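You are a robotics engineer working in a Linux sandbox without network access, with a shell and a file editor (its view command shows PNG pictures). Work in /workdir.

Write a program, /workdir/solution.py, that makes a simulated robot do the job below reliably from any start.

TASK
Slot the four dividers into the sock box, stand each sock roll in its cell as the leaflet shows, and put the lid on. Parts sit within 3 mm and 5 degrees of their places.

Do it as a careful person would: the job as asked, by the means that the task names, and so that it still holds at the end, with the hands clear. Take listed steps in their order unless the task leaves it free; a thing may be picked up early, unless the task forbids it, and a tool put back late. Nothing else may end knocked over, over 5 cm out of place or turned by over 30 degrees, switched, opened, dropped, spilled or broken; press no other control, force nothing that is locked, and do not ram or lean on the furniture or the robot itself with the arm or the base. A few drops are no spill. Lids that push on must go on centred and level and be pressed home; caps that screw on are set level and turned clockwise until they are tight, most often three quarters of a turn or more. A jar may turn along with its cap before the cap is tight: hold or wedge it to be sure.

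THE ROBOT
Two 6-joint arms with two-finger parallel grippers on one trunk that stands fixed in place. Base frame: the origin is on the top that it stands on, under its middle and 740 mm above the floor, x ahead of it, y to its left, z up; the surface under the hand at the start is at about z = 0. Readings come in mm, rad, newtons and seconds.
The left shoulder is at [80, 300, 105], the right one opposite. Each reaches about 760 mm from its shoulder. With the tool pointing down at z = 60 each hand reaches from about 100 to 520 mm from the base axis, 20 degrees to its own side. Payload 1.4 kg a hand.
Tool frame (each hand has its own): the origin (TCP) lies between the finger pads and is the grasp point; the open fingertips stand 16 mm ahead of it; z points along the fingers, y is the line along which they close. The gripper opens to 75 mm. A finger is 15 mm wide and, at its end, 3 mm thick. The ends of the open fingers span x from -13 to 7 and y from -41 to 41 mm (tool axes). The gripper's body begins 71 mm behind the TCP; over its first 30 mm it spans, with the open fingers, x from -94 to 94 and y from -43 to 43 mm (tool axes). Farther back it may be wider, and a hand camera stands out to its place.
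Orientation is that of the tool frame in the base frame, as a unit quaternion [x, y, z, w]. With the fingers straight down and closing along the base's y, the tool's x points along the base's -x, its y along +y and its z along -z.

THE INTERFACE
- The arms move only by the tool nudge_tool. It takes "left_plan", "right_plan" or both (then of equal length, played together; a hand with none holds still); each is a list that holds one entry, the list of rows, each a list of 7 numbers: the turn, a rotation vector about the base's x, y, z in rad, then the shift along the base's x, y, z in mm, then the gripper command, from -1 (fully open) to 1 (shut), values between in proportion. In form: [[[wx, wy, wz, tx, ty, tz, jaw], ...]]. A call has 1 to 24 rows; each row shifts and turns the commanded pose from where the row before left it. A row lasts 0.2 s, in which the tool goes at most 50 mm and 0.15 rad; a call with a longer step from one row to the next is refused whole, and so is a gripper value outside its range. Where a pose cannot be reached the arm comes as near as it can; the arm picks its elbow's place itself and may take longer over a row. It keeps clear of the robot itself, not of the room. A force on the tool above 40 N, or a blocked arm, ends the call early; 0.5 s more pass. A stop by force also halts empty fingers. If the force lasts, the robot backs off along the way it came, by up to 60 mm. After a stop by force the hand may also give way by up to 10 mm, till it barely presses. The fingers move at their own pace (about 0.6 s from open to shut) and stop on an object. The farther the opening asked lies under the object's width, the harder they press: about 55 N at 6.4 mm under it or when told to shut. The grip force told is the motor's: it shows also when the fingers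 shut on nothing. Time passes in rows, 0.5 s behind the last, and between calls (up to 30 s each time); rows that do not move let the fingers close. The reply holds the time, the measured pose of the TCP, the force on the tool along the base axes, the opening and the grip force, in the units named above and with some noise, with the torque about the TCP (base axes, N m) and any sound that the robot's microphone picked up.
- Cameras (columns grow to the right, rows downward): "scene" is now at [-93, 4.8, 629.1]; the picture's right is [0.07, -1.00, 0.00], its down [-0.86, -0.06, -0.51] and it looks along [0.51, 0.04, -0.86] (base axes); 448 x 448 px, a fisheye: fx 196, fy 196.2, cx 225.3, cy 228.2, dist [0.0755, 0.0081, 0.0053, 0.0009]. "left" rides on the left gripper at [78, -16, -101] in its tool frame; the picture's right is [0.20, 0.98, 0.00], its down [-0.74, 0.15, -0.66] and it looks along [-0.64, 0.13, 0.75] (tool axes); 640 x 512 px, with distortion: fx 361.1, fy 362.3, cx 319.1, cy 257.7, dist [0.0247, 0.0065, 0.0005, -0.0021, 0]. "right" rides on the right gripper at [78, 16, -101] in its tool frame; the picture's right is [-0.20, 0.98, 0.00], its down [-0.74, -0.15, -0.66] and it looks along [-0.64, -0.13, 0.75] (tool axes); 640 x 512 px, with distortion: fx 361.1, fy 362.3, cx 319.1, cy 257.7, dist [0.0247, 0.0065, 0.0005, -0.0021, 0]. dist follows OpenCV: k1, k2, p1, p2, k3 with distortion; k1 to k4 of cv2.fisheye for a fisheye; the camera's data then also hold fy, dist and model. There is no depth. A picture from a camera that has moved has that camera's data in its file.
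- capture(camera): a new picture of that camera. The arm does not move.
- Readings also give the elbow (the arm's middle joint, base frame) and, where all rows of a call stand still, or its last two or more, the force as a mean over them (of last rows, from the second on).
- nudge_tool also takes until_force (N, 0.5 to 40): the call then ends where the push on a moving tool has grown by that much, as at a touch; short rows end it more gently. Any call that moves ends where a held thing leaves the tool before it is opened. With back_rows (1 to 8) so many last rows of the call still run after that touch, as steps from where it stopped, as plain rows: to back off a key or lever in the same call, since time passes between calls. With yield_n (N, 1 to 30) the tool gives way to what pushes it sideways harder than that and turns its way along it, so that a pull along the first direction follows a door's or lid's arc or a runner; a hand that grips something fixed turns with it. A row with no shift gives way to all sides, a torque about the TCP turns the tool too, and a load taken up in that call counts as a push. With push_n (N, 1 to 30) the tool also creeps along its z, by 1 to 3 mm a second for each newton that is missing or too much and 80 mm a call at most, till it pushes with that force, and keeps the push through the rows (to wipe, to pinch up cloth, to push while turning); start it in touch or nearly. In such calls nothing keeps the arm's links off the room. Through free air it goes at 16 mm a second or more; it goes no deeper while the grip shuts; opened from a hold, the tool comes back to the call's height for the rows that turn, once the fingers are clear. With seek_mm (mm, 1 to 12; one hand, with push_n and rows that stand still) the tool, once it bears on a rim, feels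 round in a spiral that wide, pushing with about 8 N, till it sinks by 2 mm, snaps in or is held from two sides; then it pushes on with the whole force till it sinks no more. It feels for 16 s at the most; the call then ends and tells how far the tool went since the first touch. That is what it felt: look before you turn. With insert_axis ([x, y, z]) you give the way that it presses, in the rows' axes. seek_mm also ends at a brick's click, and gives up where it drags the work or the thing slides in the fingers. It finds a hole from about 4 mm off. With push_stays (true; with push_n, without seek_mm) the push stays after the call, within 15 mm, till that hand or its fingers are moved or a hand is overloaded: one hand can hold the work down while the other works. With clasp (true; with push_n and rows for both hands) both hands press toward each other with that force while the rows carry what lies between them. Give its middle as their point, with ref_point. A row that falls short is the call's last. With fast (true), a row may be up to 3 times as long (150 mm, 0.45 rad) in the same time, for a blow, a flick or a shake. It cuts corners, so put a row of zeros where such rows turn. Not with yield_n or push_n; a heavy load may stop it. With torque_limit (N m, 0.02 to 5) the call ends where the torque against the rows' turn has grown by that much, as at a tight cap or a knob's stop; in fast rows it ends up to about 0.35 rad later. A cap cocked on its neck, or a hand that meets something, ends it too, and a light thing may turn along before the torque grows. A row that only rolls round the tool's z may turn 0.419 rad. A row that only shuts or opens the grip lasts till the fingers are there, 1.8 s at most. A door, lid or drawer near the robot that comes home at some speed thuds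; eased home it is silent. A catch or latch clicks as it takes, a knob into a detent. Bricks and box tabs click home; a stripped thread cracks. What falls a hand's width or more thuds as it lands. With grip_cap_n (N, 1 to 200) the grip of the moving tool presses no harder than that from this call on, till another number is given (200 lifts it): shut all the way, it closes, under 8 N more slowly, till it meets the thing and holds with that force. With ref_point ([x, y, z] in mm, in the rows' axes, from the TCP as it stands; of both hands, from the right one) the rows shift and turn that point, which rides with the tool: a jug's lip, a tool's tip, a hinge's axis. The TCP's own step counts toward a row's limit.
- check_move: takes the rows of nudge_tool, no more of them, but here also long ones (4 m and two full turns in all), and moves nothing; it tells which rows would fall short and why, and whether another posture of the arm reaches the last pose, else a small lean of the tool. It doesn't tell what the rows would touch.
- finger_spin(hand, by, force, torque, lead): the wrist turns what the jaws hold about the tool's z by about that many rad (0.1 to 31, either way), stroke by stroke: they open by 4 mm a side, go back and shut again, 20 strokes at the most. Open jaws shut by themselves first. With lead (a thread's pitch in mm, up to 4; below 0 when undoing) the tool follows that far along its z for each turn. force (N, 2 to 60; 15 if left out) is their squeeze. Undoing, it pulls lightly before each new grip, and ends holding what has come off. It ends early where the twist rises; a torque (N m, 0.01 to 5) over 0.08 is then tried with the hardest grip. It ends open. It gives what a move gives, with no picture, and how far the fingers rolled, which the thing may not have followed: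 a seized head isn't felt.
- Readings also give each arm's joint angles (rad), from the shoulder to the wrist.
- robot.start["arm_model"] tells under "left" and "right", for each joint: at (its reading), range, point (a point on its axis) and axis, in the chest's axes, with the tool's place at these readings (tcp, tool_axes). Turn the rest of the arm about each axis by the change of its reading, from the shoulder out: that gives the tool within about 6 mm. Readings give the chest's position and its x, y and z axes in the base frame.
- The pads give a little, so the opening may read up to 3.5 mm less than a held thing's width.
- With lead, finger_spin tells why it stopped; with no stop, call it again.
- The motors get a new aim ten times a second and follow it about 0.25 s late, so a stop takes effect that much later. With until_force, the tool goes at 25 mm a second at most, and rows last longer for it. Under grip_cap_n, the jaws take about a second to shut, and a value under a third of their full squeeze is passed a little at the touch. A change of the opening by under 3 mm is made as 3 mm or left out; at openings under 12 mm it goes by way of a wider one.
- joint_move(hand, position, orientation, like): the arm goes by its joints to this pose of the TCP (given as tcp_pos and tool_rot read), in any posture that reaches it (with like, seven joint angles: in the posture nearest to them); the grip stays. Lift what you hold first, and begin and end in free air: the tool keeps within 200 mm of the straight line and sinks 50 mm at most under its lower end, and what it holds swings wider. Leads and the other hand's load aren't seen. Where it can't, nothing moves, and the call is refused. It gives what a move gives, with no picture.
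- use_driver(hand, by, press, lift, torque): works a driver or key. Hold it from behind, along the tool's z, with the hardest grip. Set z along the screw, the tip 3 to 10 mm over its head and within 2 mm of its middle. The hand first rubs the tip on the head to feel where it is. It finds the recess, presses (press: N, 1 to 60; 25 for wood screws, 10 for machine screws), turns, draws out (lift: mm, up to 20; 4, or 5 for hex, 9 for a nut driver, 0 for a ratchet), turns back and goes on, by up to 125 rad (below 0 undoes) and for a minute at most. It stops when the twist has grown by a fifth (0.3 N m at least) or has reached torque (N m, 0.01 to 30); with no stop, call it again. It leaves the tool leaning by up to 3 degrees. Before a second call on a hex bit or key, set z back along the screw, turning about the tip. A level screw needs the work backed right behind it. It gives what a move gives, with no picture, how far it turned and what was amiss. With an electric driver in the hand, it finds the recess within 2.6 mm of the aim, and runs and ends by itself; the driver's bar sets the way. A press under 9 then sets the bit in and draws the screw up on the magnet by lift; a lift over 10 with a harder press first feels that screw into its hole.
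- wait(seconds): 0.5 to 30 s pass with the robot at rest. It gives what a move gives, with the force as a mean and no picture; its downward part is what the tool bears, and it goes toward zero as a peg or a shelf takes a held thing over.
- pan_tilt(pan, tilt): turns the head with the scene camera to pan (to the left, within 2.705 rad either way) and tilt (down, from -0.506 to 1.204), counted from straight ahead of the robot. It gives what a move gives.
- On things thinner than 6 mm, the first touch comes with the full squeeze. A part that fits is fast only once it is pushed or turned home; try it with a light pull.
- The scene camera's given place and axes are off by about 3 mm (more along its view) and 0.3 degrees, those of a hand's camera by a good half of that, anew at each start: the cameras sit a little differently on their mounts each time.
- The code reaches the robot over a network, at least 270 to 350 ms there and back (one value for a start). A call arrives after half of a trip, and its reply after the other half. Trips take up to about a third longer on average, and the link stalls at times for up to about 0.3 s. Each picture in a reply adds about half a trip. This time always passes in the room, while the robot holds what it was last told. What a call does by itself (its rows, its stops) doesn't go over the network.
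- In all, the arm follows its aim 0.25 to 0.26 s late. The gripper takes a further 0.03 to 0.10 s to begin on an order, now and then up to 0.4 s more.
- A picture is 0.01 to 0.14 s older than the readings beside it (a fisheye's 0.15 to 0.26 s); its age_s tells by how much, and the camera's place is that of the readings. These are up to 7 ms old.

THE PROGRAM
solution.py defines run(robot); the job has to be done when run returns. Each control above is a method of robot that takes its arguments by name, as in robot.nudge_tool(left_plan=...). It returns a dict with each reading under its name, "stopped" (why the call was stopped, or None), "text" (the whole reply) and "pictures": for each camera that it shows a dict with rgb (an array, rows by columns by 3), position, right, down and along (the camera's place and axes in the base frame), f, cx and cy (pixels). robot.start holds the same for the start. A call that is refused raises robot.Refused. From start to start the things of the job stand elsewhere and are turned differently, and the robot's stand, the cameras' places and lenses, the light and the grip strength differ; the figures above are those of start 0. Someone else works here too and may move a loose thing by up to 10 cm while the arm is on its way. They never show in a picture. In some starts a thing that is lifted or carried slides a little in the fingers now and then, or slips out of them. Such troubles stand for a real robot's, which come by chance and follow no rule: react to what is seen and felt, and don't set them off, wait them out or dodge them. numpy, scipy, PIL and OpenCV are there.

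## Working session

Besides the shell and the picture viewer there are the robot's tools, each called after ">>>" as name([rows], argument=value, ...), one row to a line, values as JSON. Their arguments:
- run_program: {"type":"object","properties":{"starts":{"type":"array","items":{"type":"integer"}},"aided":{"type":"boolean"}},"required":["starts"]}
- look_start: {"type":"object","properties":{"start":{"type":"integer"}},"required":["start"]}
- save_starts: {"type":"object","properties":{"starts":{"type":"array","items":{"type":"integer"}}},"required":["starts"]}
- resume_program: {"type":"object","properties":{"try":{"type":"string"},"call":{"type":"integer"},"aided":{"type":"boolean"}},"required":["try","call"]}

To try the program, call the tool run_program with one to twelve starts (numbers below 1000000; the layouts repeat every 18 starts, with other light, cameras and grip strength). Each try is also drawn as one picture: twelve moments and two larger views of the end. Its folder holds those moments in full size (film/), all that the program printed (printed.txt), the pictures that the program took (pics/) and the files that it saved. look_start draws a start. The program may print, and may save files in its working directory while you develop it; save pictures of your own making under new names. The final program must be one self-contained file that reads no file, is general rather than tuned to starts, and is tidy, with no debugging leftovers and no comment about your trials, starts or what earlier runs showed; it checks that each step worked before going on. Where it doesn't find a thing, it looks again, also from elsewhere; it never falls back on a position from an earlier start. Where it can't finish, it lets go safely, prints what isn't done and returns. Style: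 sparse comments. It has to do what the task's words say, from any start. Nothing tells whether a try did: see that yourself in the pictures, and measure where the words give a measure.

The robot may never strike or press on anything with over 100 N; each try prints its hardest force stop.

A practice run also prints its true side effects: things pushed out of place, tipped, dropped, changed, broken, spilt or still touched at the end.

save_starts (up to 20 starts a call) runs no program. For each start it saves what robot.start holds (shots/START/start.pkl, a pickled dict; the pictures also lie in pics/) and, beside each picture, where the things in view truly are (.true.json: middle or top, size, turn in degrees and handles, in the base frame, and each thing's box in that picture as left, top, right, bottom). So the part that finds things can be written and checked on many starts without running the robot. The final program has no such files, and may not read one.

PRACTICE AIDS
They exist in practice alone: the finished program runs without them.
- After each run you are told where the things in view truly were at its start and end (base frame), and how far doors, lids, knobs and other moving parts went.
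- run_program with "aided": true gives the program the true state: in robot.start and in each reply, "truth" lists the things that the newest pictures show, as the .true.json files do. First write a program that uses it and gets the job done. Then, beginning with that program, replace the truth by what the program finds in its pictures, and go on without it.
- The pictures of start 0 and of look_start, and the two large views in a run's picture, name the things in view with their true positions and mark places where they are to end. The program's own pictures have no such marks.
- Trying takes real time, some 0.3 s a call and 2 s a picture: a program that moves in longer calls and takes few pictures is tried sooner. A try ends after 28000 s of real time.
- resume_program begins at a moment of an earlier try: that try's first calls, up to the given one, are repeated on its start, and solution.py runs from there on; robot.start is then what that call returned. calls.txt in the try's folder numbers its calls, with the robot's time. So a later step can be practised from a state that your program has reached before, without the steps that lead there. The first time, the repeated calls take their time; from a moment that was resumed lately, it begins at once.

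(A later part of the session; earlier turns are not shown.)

View /tmp/m.png

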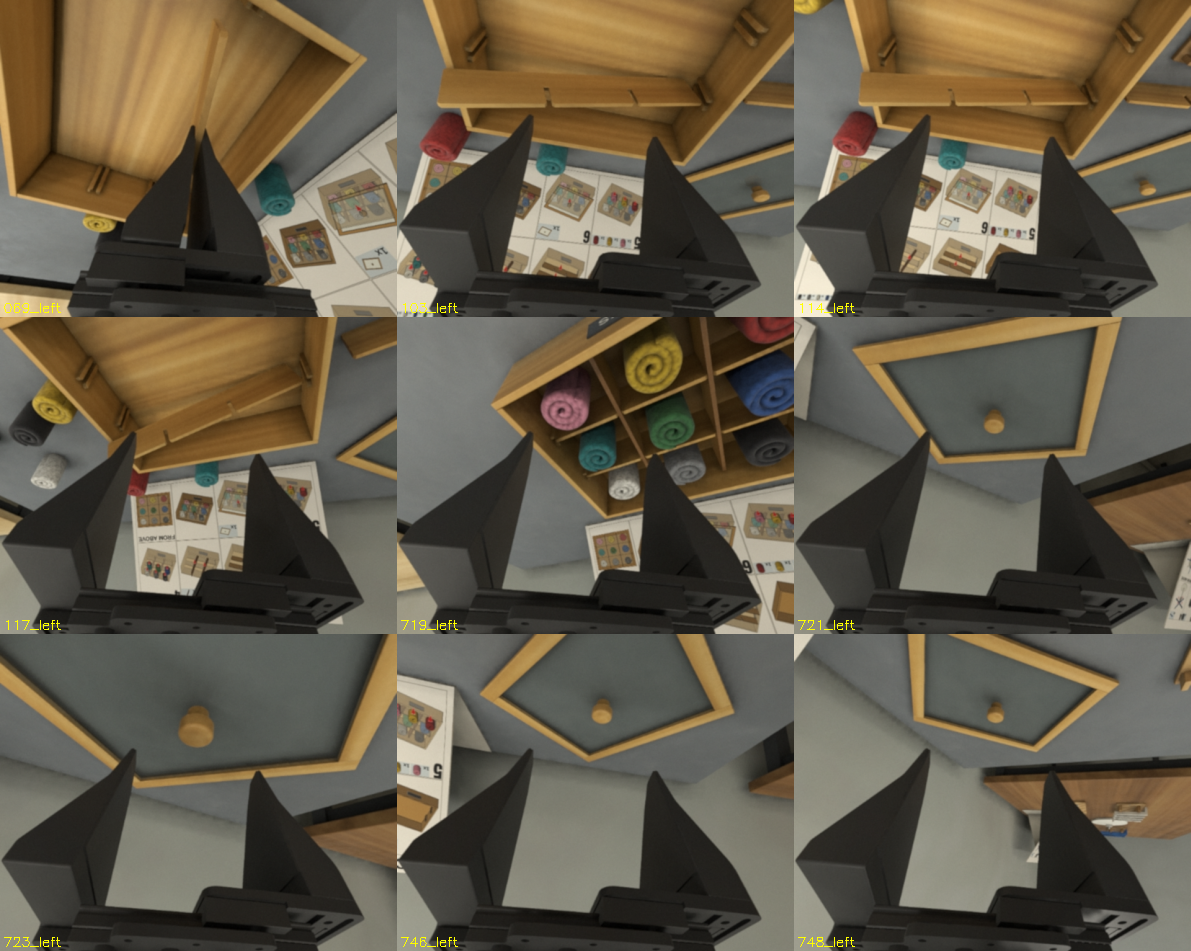

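```bash
cd /workdir && ls && wc -l solution.py && diff solution.py old/solution_065.py && echo same && python -m py_compile solution.py && echo ok
```

```text
__pycache__
dev
mk.sh
old
pics
runs
shots
solution.py
src
start0
1883 solution.py
same
ok
```

>>> run_program(starts=[212,213,215,216,217,218,219,220,221,222,223,232], aided=false)

```text
start 212: the program ran to its end; ended at 1340 s after 681 calls; force stops 0; side effects: none; picture: runs/065_start212/film.png
truly, at the start (base frame, mm): long divider middle [262.0, 540.0, 32.0], turned -90.0 degrees; short divider middle [194.0, 540.0, 32.0], turned -90.0 degrees; long divider middle [304.0, 535.0, 32.0], turned -85.0 degrees; short divider middle [228.0, 540.0, 32.0], turned -90.0 degrees; black sock roll middle [76.0, -110.0, 32.0], turned -137.0 degrees; grey sock roll middle [108.0, 81.0, 32.0], turned 9.0 degrees; white sock roll middle [369.0, -121.0, 32.0], turned 33.0 degrees; blue sock roll middle [201.0, 4.0, 32.0], turned -144.0 degrees; green sock roll middle [487.0, -216.0, 32.0], turned -130.0 degrees; teal sock roll middle [387.0, -12.0, 32.0], turned -133.0 degrees; red sock roll middle [503.0, 192.0, 32.0], turned -5.0 degrees; yellow sock roll middle [204.0, -86.0, 32.0], turned -48.0 degrees; pink sock roll middle [482.0, 115.0, 32.0], turned 87.0 degrees; sock box lid middle [517.0, 628.0, 18.0], turned 34.0 degrees; sock box middle [325.0, 230.0, 40.0], turned -90.0 degrees; leaflet middle [660.0, 157.0, 133.0], turned -87.0 degrees
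truly, at the end (base frame, mm): long divider middle [363.0, 231.0, 30.0], turned 90.0 degrees; short divider middle [326.0, 187.0, 30.0], turned -180.0 degrees; long divider middle [289.0, 231.0, 30.0], turned 90.0 degrees; short divider middle [326.0, 274.0, 30.0], turned 180.0 degrees; black sock roll middle [399.0, 319.0, 38.0], turned 14.0 degrees; grey sock roll middle [401.0, 229.0, 38.0], turned 84.0 degrees; white sock roll middle [399.0, 141.0, 38.0], turned 63.0 degrees; blue sock roll middle [324.0, 318.0, 38.0], turned -38.0 degrees; green sock roll middle [325.0, 229.0, 38.0], turned 35.0 degrees; teal sock roll middle [326.0, 142.0, 38.0], turned -133.0 degrees; red sock roll middle [252.0, 318.0, 38.0], turned 25.0 degrees; yellow sock roll middle [251.0, 230.0, 38.0], turned 28.0 degrees; pink sock roll middle [252.0, 141.0, 38.0], turned 87.0 degrees; sock box lid middle [325.0, 230.0, 92.0], turned -90.0 degrees
The box is filled and shut.

start 213: the program ran to its end; ended at 1526 s after 734 calls; force stops 0; side effects: none; picture: runs/065_start213/film.png
truly, at the start (base frame, mm): long divider middle [157.0, 405.0, 24.0], turned -86.0 degrees; short divider middle [194.0, 390.0, 32.0], turned -90.0 degrees; long divider middle [336.0, 369.0, 24.0], turned -91.0 degrees; short divider middle [228.0, 390.0, 32.0], turned -90.0 degrees; black sock roll middle [296.0, -205.0, 32.0], turned -151.0 degrees; grey sock roll middle [606.0, -298.0, 32.0], turned 142.0 degrees; white sock roll middle [316.0, -321.0, 32.0], turned 142.0 degrees; blue sock roll middle [460.0, -338.0, 32.0], turned 119.0 degrees; green sock roll middle [460.0, -131.0, 32.0], turned 101.0 degrees; teal sock roll middle [243.0, -108.0, 32.0], turned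 99.0 degrees; red sock roll middle [503.0, 113.0, 32.0], turned 26.0 degrees; yellow sock roll middle [26.0, -136.0, 32.0], turned 26.0 degrees; pink sock roll middle [159.0, 70.0, 32.0], turned 161.0 degrees; sock box lid middle [527.0, 430.0, 18.0], turned 100.0 degrees; sock box middle [325.0, 80.0, 40.0], turned -90.0 degrees; leaflet middle [674.0, 20.0, 133.0], turned -90.0 degrees
truly, at the end (base frame, mm): long divider middle [288.0, 81.0, 30.0], turned 90.0 degrees; short divider middle [326.0, 124.0, 30.0], turned 180.0 degrees; long divider middle [362.0, 81.0, 30.0], turned 90.0 degrees; short divider middle [325.0, 37.0, 30.0], turned -180.0 degrees; black sock roll middle [399.0, 168.0, 38.0], turned -91.0 degrees; grey sock roll middle [399.0, 81.0, 38.0], turned 52.0 degrees; white sock roll middle [399.0, -7.0, 38.0], turned -84.0 degrees; blue sock roll middle [324.0, 168.0, 38.0], turned -30.0 degrees; green sock roll middle [324.0, 81.0, 38.0], turned -124.0 degrees; teal sock roll middle [325.0, -7.0, 38.0], turned 129.0 degrees; red sock roll middle [251.0, 167.0, 38.0], turned 56.0 degrees; yellow sock roll middle [253.0, 81.0, 38.0], turned 131.0 degrees; pink sock roll middle [252.0, -7.0, 38.0], turned 161.0 degrees; sock box lid middle [325.0, 80.0, 92.0], turned 90.0 degrees
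The box is filled and shut.

start 215: the program ran to its end; ended at 1455 s after 745 calls; force stops 0; side effects: none; picture: runs/065_start215/film.png
truly, at the start (base frame, mm): long divider middle [262.0, 580.0, 32.0], turned -90.0 degrees; short divider middle [194.0, 590.0, 32.0], turned -90.0 degrees; long divider middle [327.0, 594.0, 24.0], turned -91.0 degrees; short divider middle [228.0, 590.0, 32.0], turned -90.0 degrees; black sock roll middle [296.0, -39.0, 32.0], turned -79.0 degrees; grey sock roll middle [218.0, -90.0, 32.0], turned 119.0 degrees; white sock roll middle [502.0, 199.0, 32.0], turned -99.0 degrees; blue sock roll middle [370.0, -199.0, 32.0], turned -148.0 degrees; green sock roll middle [493.0, -82.0, 32.0], turned -79.0 degrees; teal sock roll middle [267.0, 93.0, 32.0], turned 153.0 degrees; red sock roll middle [385.0, 24.0, 32.0], turned -103.0 degrees; yellow sock roll middle [145.0, 239.0, 32.0], turned 23.0 degrees; pink sock roll middle [80.0, 97.0, 32.0], turned -115.0 degrees; sock box lid middle [490.0, 688.0, 18.0], turned -83.0 degrees; sock box middle [325.0, 280.0, 40.0], turned -90.0 degrees; leaflet middle [667.0, 194.0, 133.0], turned -92.0 degrees
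truly, at the end (base frame, mm): long divider middle [363.0, 280.0, 30.0], turned 90.0 degrees; short divider middle [325.0, 236.0, 30.0], turned 180.0 degrees; long divider middle [289.0, 280.0, 30.0], turned -90.0 degrees; short divider middle [326.0, 324.0, 30.0], turned -180.0 degrees; black sock roll middle [398.0, 368.0, 38.0], turned -4.0 degrees; grey sock roll middle [399.0, 280.0, 38.0], turned 180.0 degrees; white sock roll middle [399.0, 191.0, 38.0], turned -114.0 degrees; blue sock roll middle [326.0, 369.0, 38.0], turned -43.0 degrees; green sock roll middle [325.0, 281.0, 38.0], turned 40.0 degrees; teal sock roll middle [325.0, 193.0, 38.0], turned -176.0 degrees; red sock roll middle [251.0, 367.0, 38.0], turned -39.0 degrees; yellow sock roll middle [252.0, 279.0, 38.0], turned 24.0 degrees; pink sock roll middle [251.0, 192.0, 38.0], turned -85.0 degrees; sock box lid middle [325.0, 280.0, 92.0], turned -90.0 degrees
Setback: the red roll is not where it was
The box is filled and shut.

start 216: the program ran to its end; ended at 1295 s after 654 calls; force stops 0; side effects: none; picture: runs/065_start216/film.png
truly, at the start (base frame, mm): long divider middle [343.0, 561.0, 24.0], turned -97.0 degrees; short divider middle [194.0, 590.0, 32.0], turned -90.0 degrees; long divider middle [308.0, 587.0, 32.0], turned -90.0 degrees; short divider middle [228.0, 590.0, 32.0], turned -90.0 degrees; black sock roll middle [381.0, -106.0, 32.0], turned 164.0 degrees; grey sock roll middle [108.0, -95.0, 32.0], turned -12.0 degrees; white sock roll middle [511.0, 271.0, 32.0], turned 48.0 degrees; blue sock roll middle [340.0, 82.0, 32.0], turned 107.0 degrees; green sock roll middle [481.0, 101.0, 32.0], turned -173.0 degrees; teal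 sock roll middle [128.0, 141.0, 32.0], turned 153.0 degrees; red sock roll middle [331.0, -13.0, 32.0], turned 38.0 degrees; yellow sock roll middle [529.0, -90.0, 32.0], turned 135.0 degrees; pink sock roll middle [442.0, -182.0, 32.0], turned -91.0 degrees; sock box lid middle [552.0, 682.0, 18.0], turned -12.0 degrees; sock box middle [325.0, 280.0, 40.0], turned -90.0 degrees; leaflet middle [670.0, 206.0, 133.0], turned -92.0 degrees
truly, at the end (base frame, mm): long divider middle [288.0, 281.0, 30.0], turned 90.0 degrees; short divider middle [326.0, 237.0, 30.0], turned -180.0 degrees; long divider middle [362.0, 281.0, 30.0], turned 90.0 degrees; short divider middle [326.0, 325.0, 30.0], turned 180.0 degrees; black sock roll middle [400.0, 367.0, 38.0], turned -61.0 degrees; grey sock roll middle [399.0, 281.0, 38.0], turned 78.0 degrees; white sock roll middle [400.0, 191.0, 38.0], turned 3.0 degrees; blue sock roll middle [325.0, 369.0, 38.0], turned -148.0 degrees; green sock roll middle [326.0, 281.0, 38.0], turned -144.0 degrees; teal sock roll middle [325.0, 192.0, 38.0], turned 153.0 degrees; red sock roll middle [251.0, 368.0, 38.0], turned 114.0 degrees; yellow sock roll middle [251.0, 280.0, 38.0], turned -104.0 degrees; pink sock roll middle [251.0, 192.0, 38.0], turned 16.0 degrees; sock box lid middle [326.0, 279.0, 92.0], turned -90.0 degrees
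Setback: left arm stopped: stopped in row 6 (left hand): the held thing left the tool; the commanded pose is now the measured one
The box is filled and shut.

start 217: the program ran to its end; ended at 1618 s after 775 calls; force stops 0; side effects: none; picture: runs/065_start217/film.png
truly, at the start (base frame, mm): long divider middle [324.0, 433.0, 24.0], turned -89.0 degrees; short divider middle [194.0, 390.0, 32.0], turned -90.0 degrees; long divider middle [296.0, 390.0, 32.0], turned -90.0 degrees; short divider middle [228.0, 390.0, 32.0], turned -90.0 degrees; black sock roll middle [116.0, -93.0, 32.0], turned 47.0 degrees; grey sock roll middle [119.0, 73.0, 32.0], turned 40.0 degrees; white sock roll middle [563.0, -268.0, 32.0], turned 83.0 degrees; blue sock roll middle [194.0, -439.0, 32.0], turned -82.0 degrees; green sock roll middle [276.0, -404.0, 32.0], turned 30.0 degrees; teal sock roll middle [507.0, 100.0, 32.0], turned 170.0 degrees; red sock roll middle [455.0, -216.0, 32.0], turned -162.0 degrees; yellow sock roll middle [357.0, -210.0, 32.0], turned 72.0 degrees; pink sock roll middle [349.0, -117.0, 32.0], turned -59.0 degrees; sock box lid middle [481.0, 429.0, 18.0], turned -91.0 degrees; sock box middle [325.0, 80.0, 40.0], turned -90.0 degrees; leaflet middle [678.0, 22.0, 133.0], turned -90.0 degrees
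truly, at the end (base frame, mm): long divider middle [288.0, 80.0, 30.0], turned 90.0 degrees; short divider middle [325.0, 125.0, 30.0], turned 180.0 degrees; long divider middle [362.0, 80.0, 30.0], turned 90.0 degrees; short divider middle [325.0, 36.0, 30.0], turned 180.0 degrees; black sock roll middle [399.0, 169.0, 38.0], turned -163.0 degrees; grey sock roll middle [401.0, 80.0, 38.0], turned 101.0 degrees; white sock roll middle [399.0, -8.0, 38.0], turned -143.0 degrees; blue sock roll middle [326.0, 167.0, 38.0], turned 84.0 degrees; green sock roll middle [324.0, 79.0, 38.0], turned -60.0 degrees; teal sock roll middle [326.0, -9.0, 38.0], turned 154.0 degrees; red sock roll middle [252.0, 169.0, 38.0], turned 18.0 degrees; yellow sock roll middle [252.0, 80.0, 38.0], turned 131.0 degrees; pink sock roll middle [251.0, -8.0, 38.0], turned 104.0 degrees; sock box lid middle [325.0, 80.0, 92.0], turned -90.0 degrees
The box is filled and shut.

start 218: the program ran to its end; ended at 1420 s after 709 calls; force stops 0; side effects: none; picture: runs/065_start218/film.png
truly, at the start (base frame, mm): long divider middle [329.0, 642.0, 24.0], turned -87.0 degrees; short divider middle [194.0, 590.0, 32.0], turned -90.0 degrees; long divider middle [296.0, 590.0, 32.0], turned -90.0 degrees; short divider middle [228.0, 590.0, 32.0], turned -90.0 degrees; black sock roll middle [126.0, 54.0, 32.0], turned 146.0 degrees; grey sock roll middle [48.0, -146.0, 32.0], turned 95.0 degrees; white sock roll middle [360.0, 61.0, 32.0], turned 29.0 degrees; blue sock roll middle [440.0, -52.0, 32.0], turned -151.0 degrees; green sock roll middle [454.0, 94.0, 32.0], turned 84.0 degrees; teal sock roll middle [488.0, 24.0, 32.0], turned -102.0 degrees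; red sock roll middle [283.0, -167.0, 32.0], turned 86.0 degrees; yellow sock roll middle [114.0, 172.0, 32.0], turned -163.0 degrees; pink sock roll middle [452.0, -188.0, 32.0], turned 161.0 degrees; sock box lid middle [498.0, 611.0, 18.0], turned 85.0 degrees; sock box middle [325.0, 280.0, 40.0], turned -90.0 degrees; leaflet middle [665.0, 238.0, 133.0], turned -90.0 degrees
truly, at the end (base frame, mm): long divider middle [289.0, 281.0, 30.0], turned 90.0 degrees; short divider middle [325.0, 237.0, 30.0], turned 180.0 degrees; long divider middle [363.0, 281.0, 30.0], turned 90.0 degrees; short divider middle [326.0, 325.0, 30.0], turned 180.0 degrees; black sock roll middle [400.0, 369.0, 38.0], turned -124.0 degrees; grey sock roll middle [400.0, 280.0, 38.0], turned -174.0 degrees; white sock roll middle [398.0, 192.0, 38.0], turned 14.0 degrees; blue sock roll middle [326.0, 368.0, 38.0], turned -61.0 degrees; green sock roll middle [325.0, 279.0, 38.0], turned 115.0 degrees; teal sock roll middle [324.0, 192.0, 38.0], turned -117.0 degrees; red sock roll middle [252.0, 368.0, 38.0], turned 162.0 degrees; yellow sock roll middle [251.0, 280.0, 38.0], turned -118.0 degrees; pink sock roll middle [251.0, 192.0, 38.0], turned -93.0 degrees; sock box lid middle [325.0, 280.0, 92.0], turned 90.0 degrees
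The box is filled and shut.

start 219: the program ran to its end; ended at 1349 s after 652 calls; force stops 0; side effects: none; picture: runs/065_start219/film.png
truly, at the start (base frame, mm): long divider middle [169.0, 473.0, 24.0], turned -90.0 degrees; short divider middle [194.0, 490.0, 32.0], turned -90.0 degrees; long divider middle [347.0, 468.0, 24.0], turned -99.0 degrees; short divider middle [228.0, 490.0, 32.0], turned -90.0 degrees; black sock roll middle [142.0, -233.0, 32.0], turned 60.0 degrees; grey sock roll middle [340.0, -40.0, 32.0], turned -101.0 degrees; white sock roll middle [313.0, -194.0, 32.0], turned 42.0 degrees; blue sock roll middle [100.0, -55.0, 32.0], turned 4.0 degrees; green sock roll middle [467.0, -193.0, 32.0], turned 29.0 degrees; teal sock roll middle [432.0, -93.0, 32.0], turned 108.0 degrees; red sock roll middle [275.0, -359.0, 32.0], turned -62.0 degrees; yellow sock roll middle [143.0, 26.0, 32.0], turned -142.0 degrees; pink sock roll middle [249.0, -66.0, 32.0], turned 58.0 degrees; sock box lid middle [568.0, 528.0, 18.0], turned -112.0 degrees; sock box middle [325.0, 180.0, 40.0], turned -90.0 degrees; leaflet middle [659.0, 101.0, 133.0], turned -89.0 degrees
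truly, at the end (base frame, mm): long divider middle [289.0, 180.0, 30.0], turned 90.0 degrees; short divider middle [326.0, 136.0, 30.0], turned 180.0 degrees; long divider middle [363.0, 180.0, 30.0], turned 90.0 degrees; short divider middle [326.0, 224.0, 30.0], turned 180.0 degrees; black sock roll middle [399.0, 268.0, 38.0], turned -135.0 degrees; grey sock roll middle [399.0, 181.0, 38.0], turned -56.0 degrees; white sock roll middle [399.0, 93.0, 38.0], turned 117.0 degrees; blue sock roll middle [325.0, 268.0, 38.0], turned 34.0 degrees; green sock roll middle [325.0, 180.0, 38.0], turned -166.0 degrees; teal sock roll middle [325.0, 92.0, 38.0], turned 108.0 degrees; red sock roll middle [251.0, 269.0, 38.0], turned -179.0 degrees; yellow sock roll middle [251.0, 180.0, 38.0], turned -81.0 degrees; pink sock roll middle [252.0, 93.0, 38.0], turned 104.0 degrees; sock box lid middle [325.0, 180.0, 92.0], turned -90.0 degrees
Setback: the red roll is not where it was
The box is filled and shut.

start 220: the program ran to its end; ended at 1317 s after 636 calls; force stops 0; side effects: none; picture: runs/065_start220/film.png
truly, at the start (base frame, mm): long divider middle [351.0, 619.0, 24.0], turned -94.0 degrees; short divider middle [194.0, 590.0, 32.0], turned -90.0 degrees; long divider middle [316.0, 610.0, 24.0], turned -88.0 degrees; short divider middle [228.0, 590.0, 32.0], turned -90.0 degrees; black sock roll middle [95.0, -62.0, 32.0], turned 21.0 degrees; grey sock roll middle [527.0, -201.0, 32.0], turned 95.0 degrees; white sock roll middle [313.0, -228.0, 32.0], turned 100.0 degrees; blue sock roll middle [132.0, 126.0, 32.0], turned -169.0 degrees; green sock roll middle [363.0, 11.0, 32.0], turned 179.0 degrees; teal sock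 roll middle [526.0, -89.0, 32.0], turned 45.0 degrees; red sock roll middle [494.0, 232.0, 32.0], turned -177.0 degrees; yellow sock roll middle [199.0, -17.0, 32.0], turned -94.0 degrees; pink sock roll middle [290.0, 53.0, 32.0], turned -39.0 degrees; sock box lid middle [550.0, 676.0, 18.0], turned -71.0 degrees; sock box middle [325.0, 280.0, 40.0], turned -90.0 degrees; leaflet middle [654.0, 217.0, 133.0], turned -88.0 degrees
truly, at the end (base frame, mm): long divider middle [363.0, 281.0, 30.0], turned -90.0 degrees; short divider middle [326.0, 237.0, 30.0], turned 180.0 degrees; long divider middle [289.0, 281.0, 30.0], turned -90.0 degrees; short divider middle [325.0, 325.0, 30.0], turned 180.0 degrees; black sock roll middle [398.0, 369.0, 38.0], turned 157.0 degrees; grey sock roll middle [399.0, 281.0, 38.0], turned -129.0 degrees; white sock roll middle [401.0, 191.0, 38.0], turned 131.0 degrees; blue sock roll middle [326.0, 369.0, 38.0], turned -78.0 degrees; green sock roll middle [326.0, 280.0, 38.0], turned -135.0 degrees; teal sock roll middle [326.0, 192.0, 38.0], turned 105.0 degrees; red sock roll middle [251.0, 367.0, 38.0], turned -161.0 degrees; yellow sock roll middle [251.0, 280.0, 38.0], turned -34.0 degrees; pink sock roll middle [251.0, 193.0, 38.0], turned -8.0 degrees; sock box lid middle [326.0, 280.0, 92.0], turned -90.0 degrees
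Setback: the teal roll is not where it was
The box is filled and shut.

start 221: the program ran to its end; ended at 1619 s after 800 calls; force stops 0; side effects: none; picture: runs/065_start221/film.png
truly, at the start (base frame, mm): long divider middle [132.0, 479.0, 24.0], turned -103.0 degrees; short divider middle [194.0, 490.0, 32.0], turned -90.0 degrees; long divider middle [373.0, 509.0, 24.0], turned -86.0 degrees; short divider middle [228.0, 490.0, 32.0], turned -90.0 degrees; black sock roll middle [490.0, 12.0, 32.0], turned 55.0 degrees; grey sock roll middle [324.0, -44.0, 32.0], turned 80.0 degrees; white sock roll middle [512.0, 174.0, 32.0], turned 68.0 degrees; blue sock roll middle [146.0, -34.0, 32.0], turned -108.0 degrees; green sock roll middle [383.0, -206.0, 32.0], turned -154.0 degrees; teal sock roll middle [331.0, -125.0, 32.0], turned 62.0 degrees; red sock roll middle [484.0, -106.0, 32.0], turned 32.0 degrees; yellow sock roll middle [59.0, 156.0, 32.0], turned -88.0 degrees; pink sock roll middle [463.0, -284.0, 32.0], turned 171.0 degrees; sock box lid middle [556.0, 549.0, 18.0], turned 10.0 degrees; sock box middle [325.0, 180.0, 40.0], turned -90.0 degrees; leaflet middle [674.0, 120.0, 133.0], turned -90.0 degrees
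truly, at the end (base frame, mm): long divider middle [288.0, 181.0, 30.0], turned 90.0 degrees; short divider middle [326.0, 225.0, 30.0], turned -180.0 degrees; long divider middle [362.0, 181.0, 30.0], turned 90.0 degrees; short divider middle [325.0, 136.0, 30.0], turned 180.0 degrees; black sock roll middle [400.0, 269.0, 38.0], turned 131.0 degrees; grey sock roll middle [400.0, 179.0, 38.0], turned 168.0 degrees; white sock roll middle [400.0, 92.0, 38.0], turned 69.0 degrees; blue sock roll middle [325.0, 268.0, 38.0], turned -78.0 degrees; green sock roll middle [325.0, 179.0, 38.0], turned -19.0 degrees; teal sock roll middle [326.0, 91.0, 38.0], turned 77.0 degrees; red sock roll middle [251.0, 269.0, 38.0], turned 138.0 degrees; yellow sock roll middle [251.0, 181.0, 38.0], turned -27.0 degrees; pink sock roll middle [252.0, 92.0, 38.0], turned -7.0 degrees; sock box lid middle [325.0, 180.0, 92.0], turned -90.0 degrees
Setback: the grey roll is not where it was
The box is filled and shut.

start 222: the program ran to its end; ended at 1528 s after 755 calls; force stops 0; side effects: none; picture: runs/065_start222/film.png
truly, at the start (base frame, mm): long divider middle [169.0, 593.0, 24.0], turned -90.0 degrees; short divider middle [194.0, 590.0, 32.0], turned -90.0 degrees; long divider middle [351.0, 567.0, 24.0], turned -95.0 degrees; short divider middle [228.0, 590.0, 32.0], turned -90.0 degrees; black sock roll middle [94.0, -31.0, 32.0], turned 74.0 degrees; grey sock roll middle [463.0, 20.0, 32.0], turned -165.0 degrees; white sock roll middle [477.0, -101.0, 32.0], turned -155.0 degrees; blue sock roll middle [160.0, 319.0, 32.0], turned 46.0 degrees; green sock roll middle [516.0, -214.0, 32.0], turned 62.0 degrees; teal sock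 roll middle [120.0, 193.0, 32.0], turned -118.0 degrees; red sock roll middle [343.0, -145.0, 32.0], turned -45.0 degrees; yellow sock roll middle [240.0, -54.0, 32.0], turned 172.0 degrees; pink sock roll middle [497.0, 97.0, 32.0], turned -160.0 degrees; sock box lid middle [592.0, 621.0, 18.0], turned -176.0 degrees; sock box middle [325.0, 280.0, 40.0], turned -90.0 degrees; leaflet middle [647.0, 192.0, 133.0], turned -88.0 degrees
truly, at the end (base frame, mm): long divider middle [289.0, 281.0, 30.0], turned -90.0 degrees; short divider middle [326.0, 325.0, 30.0], turned 180.0 degrees; long divider middle [363.0, 281.0, 30.0], turned 90.0 degrees; short divider middle [326.0, 237.0, 30.0], turned 180.0 degrees; black sock roll middle [399.0, 366.0, 38.0], turned -92.0 degrees; grey sock roll middle [400.0, 280.0, 38.0], turned -133.0 degrees; white sock roll middle [400.0, 194.0, 38.0], turned -139.0 degrees; blue sock roll middle [325.0, 368.0, 38.0], turned -149.0 degrees; green sock roll middle [325.0, 281.0, 38.0], turned -163.0 degrees; teal sock roll middle [326.0, 192.0, 38.0], turned -43.0 degrees; red sock roll middle [251.0, 367.0, 38.0], turned 29.0 degrees; yellow sock roll middle [251.0, 280.0, 38.0], turned -127.0 degrees; pink sock roll middle [250.0, 192.0, 38.0], turned -160.0 degrees; sock box lid middle [325.0, 280.0, 92.0], turned 90.0 degrees
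The box is filled and shut.

start 223: the program ran to its end; ended at 1136 s after 605 calls; force stops 0; side effects: none; picture: runs/065_start223/film.png
truly, at the start (base frame, mm): long divider middle [262.0, 590.0, 32.0], turned -90.0 degrees; short divider middle [194.0, 590.0, 32.0], turned -90.0 degrees; long divider middle [309.0, 568.0, 32.0], turned -90.0 degrees; short divider middle [228.0, 590.0, 32.0], turned -90.0 degrees; black sock roll middle [413.0, 71.0, 32.0], turned 122.0 degrees; grey sock roll middle [378.0, -121.0, 32.0], turned -1.0 degrees; white sock roll middle [265.0, 67.0, 32.0], turned 8.0 degrees; blue sock roll middle [106.0, -84.0, 32.0], turned -15.0 degrees; green sock roll middle [272.0, -56.0, 32.0], turned 121.0 degrees; teal sock roll middle [119.0, 194.0, 32.0], turned -18.0 degrees; red sock roll middle [479.0, -24.0, 32.0], turned -8.0 degrees; yellow sock roll middle [86.0, 106.0, 32.0], turned 29.0 degrees; pink sock roll middle [491.0, 173.0, 32.0], turned 84.0 degrees; sock box lid middle [522.0, 713.0, 18.0], turned 158.0 degrees; sock box middle [325.0, 280.0, 40.0], turned -90.0 degrees; leaflet middle [674.0, 220.0, 133.0], turned -90.0 degrees
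truly, at the end (base frame, mm): long divider middle [289.0, 281.0, 30.0], turned -90.0 degrees; short divider middle [326.0, 237.0, 30.0], turned -180.0 degrees; long divider middle [363.0, 281.0, 30.0], turned 90.0 degrees; short divider middle [326.0, 325.0, 30.0], turned -180.0 degrees; black sock roll middle [400.0, 368.0, 38.0], turned -134.0 degrees; grey sock roll middle [399.0, 281.0, 38.0], turned 59.0 degrees; white sock roll middle [399.0, 193.0, 38.0], turned 24.0 degrees; blue sock roll middle [325.0, 368.0, 38.0], turned 120.0 degrees; green sock roll middle [326.0, 280.0, 38.0], turned -179.0 degrees; teal sock roll middle [326.0, 193.0, 38.0], turned 42.0 degrees; red sock roll middle [252.0, 368.0, 38.0], turned 51.0 degrees; yellow sock roll middle [251.0, 280.0, 38.0], turned 103.0 degrees; pink sock roll middle [253.0, 191.0, 38.0], turned 84.0 degrees; sock box lid middle [325.0, 280.0, 92.0], turned 90.0 degrees
The box is filled and shut.

start 232: the program ran to its end; ended at 1692 s after 805 calls; force stops 0; side effects: none; picture: runs/065_start232/film.png
truly, at the start (base frame, mm): long divider middle [532.0, 444.0, 32.0], turned -135.0 degrees; short divider middle [484.0, 492.0, 32.0], turned -135.0 degrees; long divider middle [613.0, 428.0, 24.0], turned -119.0 degrees; short divider middle [508.0, 468.0, 32.0], turned -135.0 degrees; black sock roll middle [108.0, 87.0, 32.0], turned -92.0 degrees; grey sock roll middle [-61.0, -71.0, 32.0], turned -18.0 degrees; white sock roll middle [288.0, -30.0, 32.0], turned 155.0 degrees; blue sock roll middle [364.0, -90.0, 32.0], turned -143.0 degrees; green sock roll middle [221.0, -79.0, 32.0], turned 65.0 degrees; teal sock roll middle [201.0, -198.0, 32.0],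 turned 18.0 degrees; red sock roll middle [565.0, 136.0, 32.0], turned -159.0 degrees; yellow sock roll middle [20.0, 169.0, 32.0], turned 74.0 degrees; pink sock roll middle [123.0, -160.0, 32.0], turned 179.0 degrees; sock box lid middle [783.0, 250.0, 18.0], turned -20.0 degrees; leaflet middle [498.0, -180.0, 133.0], turned -134.0 degrees; sock box middle [357.0, 180.0, 40.0], turned -135.0 degrees
truly, at the end (base frame, mm): long divider middle [384.0, 154.0, 30.0], turned -135.0 degrees; short divider middle [327.0, 149.0, 30.0], turned 135.0 degrees; long divider middle [332.0, 206.0, 30.0], turned -135.0 degrees; short divider middle [389.0, 211.0, 30.0], turned 135.0 degrees; black sock roll middle [472.0, 190.0, 38.0], turned -2.0 degrees; grey sock roll middle [411.0, 128.0, 38.0], turned -44.0 degrees; white sock roll middle [347.0, 65.0, 38.0], turned -159.0 degrees; blue sock roll middle [419.0, 242.0, 38.0], turned -82.0 degrees; green sock roll middle [358.0, 181.0, 38.0], turned 155.0 degrees; teal sock roll middle [295.0, 116.0, 38.0], turned 48.0 degrees; red sock roll middle [368.0, 294.0, 38.0], turned -158.0 degrees; yellow sock roll middle [304.0, 233.0, 38.0], turned 148.0 degrees; pink sock roll middle [243.0, 170.0, 38.0], turned -120.0 degrees; sock box lid middle [357.0, 180.0, 92.0], turned -135.0 degrees
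Setback: left arm stopped: out of reach
The box is filled and shut.
```

View /workdir/runs/065_start216/film.png

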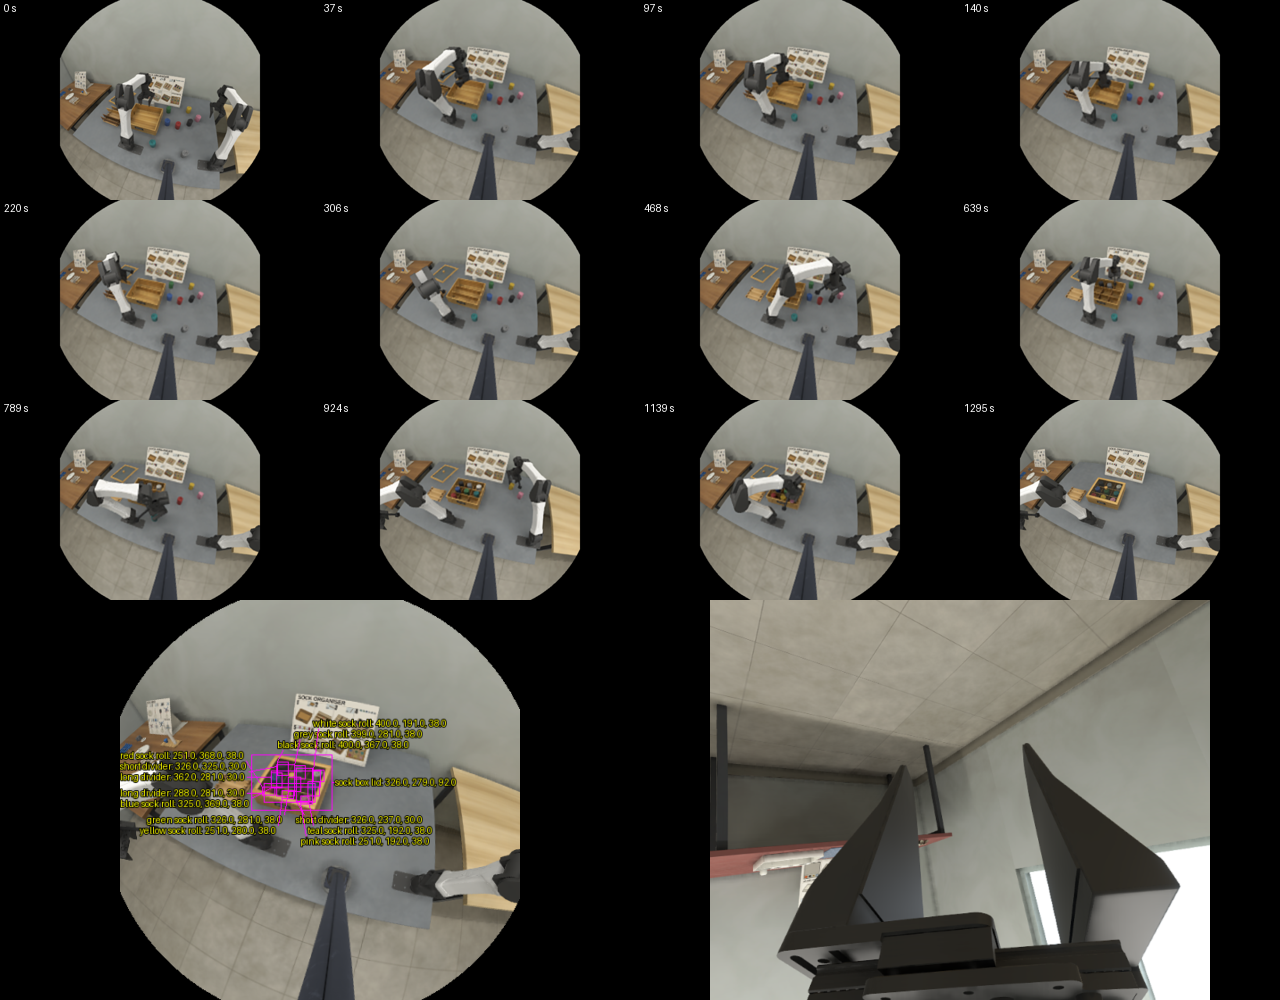

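View /workdir/runs/065_start232/film.png

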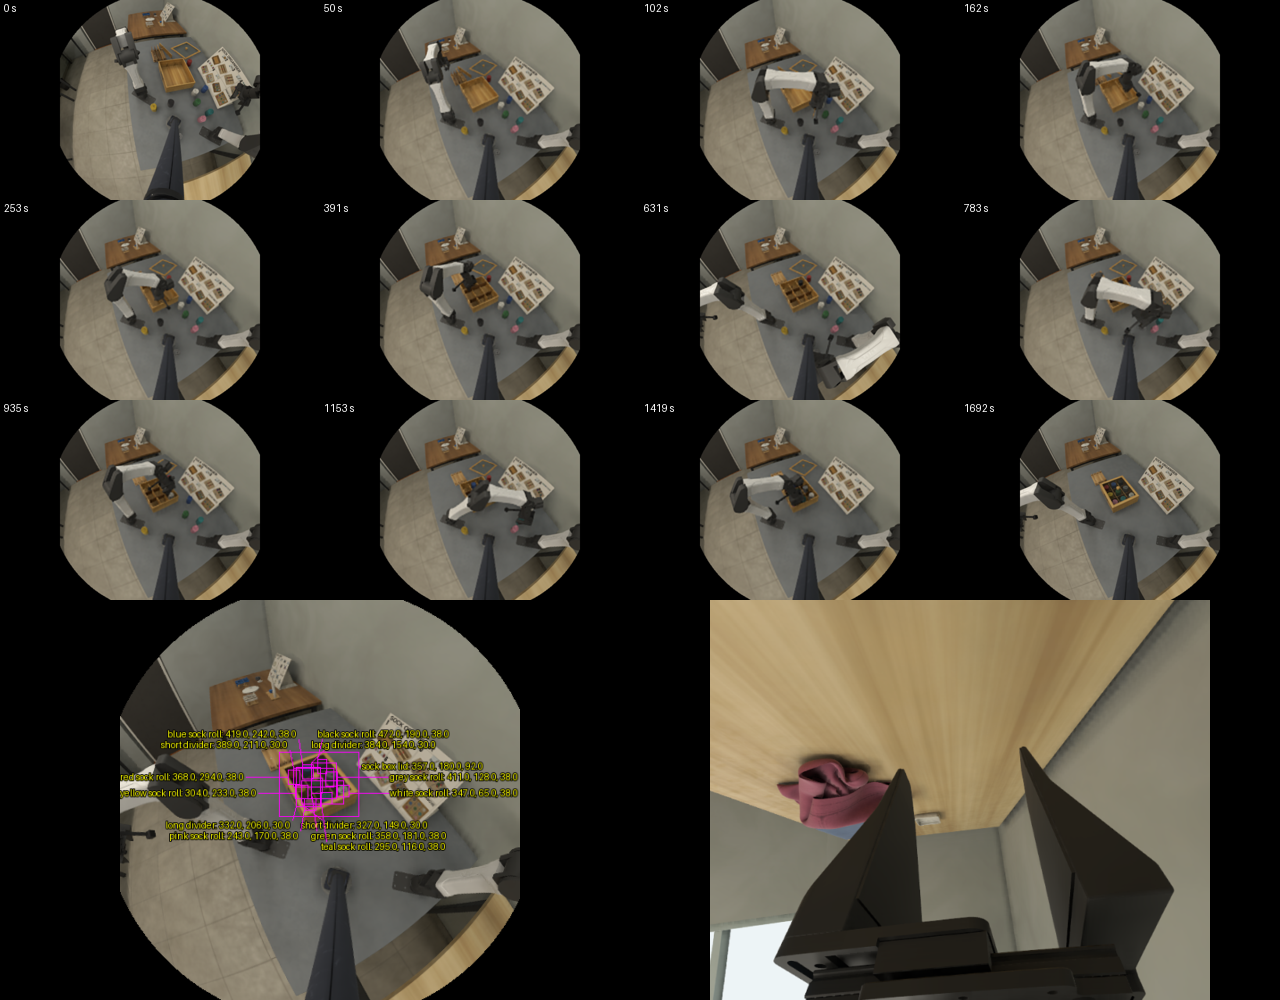

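```bash
cd /workdir && for s in 212 213 215 216 217 218 219 220 221 222 223 232; do echo "== $s"; cat runs/065_start$s/printed.txt | cut -c1-220; done; ls runs/065_start216; grep -n -i -E "left the tool|thud|sound|heard" runs/065_start*/calls.txt | cut -c1-260 | head -20; head -5 runs/065_start216/calls.txt | cut -c1-300
```

```text
== 212
The box is filled and shut.
== 213
The box is filled and shut.
== 215
Setback: the red roll is not where it was
The box is filled and shut.
== 216
Setback: left arm stopped: stopped in row 6 (left hand): the held thing left the tool; the commanded pose is now the measured one
The box is filled and shut.
== 217
The box is filled and shut.
== 218
The box is filled and shut.
== 219
Setback: the red roll is not where it was
The box is filled and shut.
== 220
Setback: the teal roll is not where it was
The box is filled and shut.
== 221
Setback: the grey roll is not where it was
The box is filled and shut.
== 222
The box is filled and shut.
== 223
The box is filled and shut.
== 232
Setback: left arm stopped: out of reach
The box is filled and shut.
calls.txt
film
film.png
pics
printed.txt
solution.py
1 5.2 s nudge_tool
2 8.1 s nudge_tool
3 13.3 s nudge_tool
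4 16.2 s nudge_tool
5 17.7 s pan_tilt
```

```bash
cd /workdir && ls runs/065_start216/pics | grep png | tr '\n' ' '; echo; ls runs/065_start216/film; cat dev/mont.py; f=$(ls runs/065_start216/pics/*.json | head -3); for x in $f; do echo $x; head -c 400 $x; echo; done
```

```text
000_left.png 000_right.png 000_scene.png 008_scene.png 012_left.png 015_left.png 018_left.png 020_left.png 024_left.png 026_left.png 029_left.png 031_left.png 034_left.png 048_left.png 051_left.png 061_left.png 091_left.png 094_left.png 110_scene.png 112_left.png 114_left.png 117_left.png 119_left.png 121_left.png 134_left.png 136_left.png 145_left.png 173_left.png 175_left.png 186_left.png 188_left.png 197_left.png 218_left.png 222_left.png 234_left.png 236_left.png 244_left.png 265_left.png 268_left.png 270_left.png 273_left.png 275_left.png 277_left.png 279_left.png 289_left.png 306_left.png 328_left.png 330_left.png 346_left.png 360_left.png 362_left.png 377_left.png 388_left.png 391_left.png 402_left.png 416_left.png 418_left.png 435_left.png 451_left.png 453_left.png 468_left.png 478_left.png 480_left.png 492_left.png 503_left.png 509_right.png 511_right.png 513_right.png 515_right.png 530_right.png 546_left.png 557_left.png 569_left.png 575_right.png 585_right.png 603_left.png 615_left.png 629_left.png 631_left.png 633_left.png 635_left.png 637_left.png 639_left.png 641_left.png 643_left.png 645_left.png 647_left.png 649_left.png 651_left.png 671_left.png 673_left.png 675_left.png 709_left.png 
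00_0s.png
01_37s.png
02_97s.png
03_140s.png
04_220s.png
05_306s.png
06_468s.png
07_639s.png
08_789s.png
09_924s.png
10_1139s.png
11_1295s.png
import cv2,glob,numpy as np,sys
def mont(files,out,cols=2,scale=1.0):
    ims=[cv2.imread(x) if isinstance(x,str) else x for x in files]
    H=max(i.shape[0] for i in ims); W=max(i.shape[1] for i in ims)
    o=[]
    for f,i in zip(files,ims):
        c=np.zeros((H,W,3),np.uint8); c[:i.shape[0],:i.shape[1]]=i
        c=cv2.resize(c,None,fx=scale,fy=scale,interpolation=cv2.INTER_AREA if scale<1 else cv2.INTER_CUBIC)
        if isinstance(f,str): cv2.putText(c,f.split('/')[-1][:-4],(3,c.shape[0]-5),0,0.45,(0,255,255),1)
        o.append(c)
    while len(o)%cols: o.append(np.zeros_like(o[0]))
    cv2.imwrite(out,np.vstack([np.hstack(o[i:i+cols]) for i in range(0,len(o),cols)]))
if __name__=='__main__':
    mont(sys.argv[4:],sys.argv[1],int(sys.argv[2]),float(sys.argv[3]))
runs/065_start216/pics/000_left.json
{"position": [321.8, 280.5, 230.4], "right": [-0.2129, 0.9771, -0.0084], "down": [0.7307, 0.1649, 0.6625], "along": [0.6487, 0.1349, -0.749], "f": 361.1, "cx": 319.1, "cy": 257.7, "fy": 362.3, "dist": [0.0247, 0.0065, 0.0005, -0.0021, 0], "model": "radial", "age_s": 0.026}
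runs/065_start216/pics/000_right.json
{"position": [320.8, -283.2, 231.5], "right": [0.1921, 0.9814, 0.0098], "down": [0.7347, -0.1504, 0.6615], "along": [0.6506, -0.1198, -0.7499], "f": 361.1, "cx": 319.1, "cy": 257.7, "fy": 362.3, "dist": [0.0247, 0.0065, 0.0005, -0.0021, 0], "model": "radial", "age_s": 0.041}
runs/065_start216/pics/000_scene.json
{"position": [-79.7, 21.9, 651.6], "right": [0.2622, -0.965, 0.0], "down": [-0.6524, -0.1772, -0.7369], "along": [0.7111, 0.1932, -0.676], "f": 196.0, "cx": 225.3, "cy": 228.2, "fy": 196.2, "dist": [0.0755, 0.0081, 0.0053, 0.0009], "model": "fisheye", "age_s": 0.169}
```

```bash
cd /workdir && P=runs/065_start216/pics; python dev/mont.py /tmp/m216.png 5 0.42 $P/48*_left.png $P/492_left.png $P/503_left.png $P/509_right.png $P/511_right.png $P/513_right.png $P/515_right.png $P/530_right.png $P/546_left.png $P/557_left.png $P/569_left.png $P/575_right.png $P/585_right.png $P/603_left.png $P/615_left.png $P/629_left.png $P/631_left.png $P/633_left.png $P/635_left.png $P/637_left.png $P/639_left.png $P/641_left.png $P/643_left.png $P/645_left.png $P/647_left.png $P/649_left.png $P/651_left.png $P/671_left.png $P/673_left.png $P/709_left.png; python dev/mont.py /tmp/m216a.png 5 0.42 $P/03*_left.png $P/04*_left.png $P/05*_left.png $P/06*_left.png $P/09*_left.png $P/1*.png $P/2[0-4]*.png
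```

```text
(no output)
```

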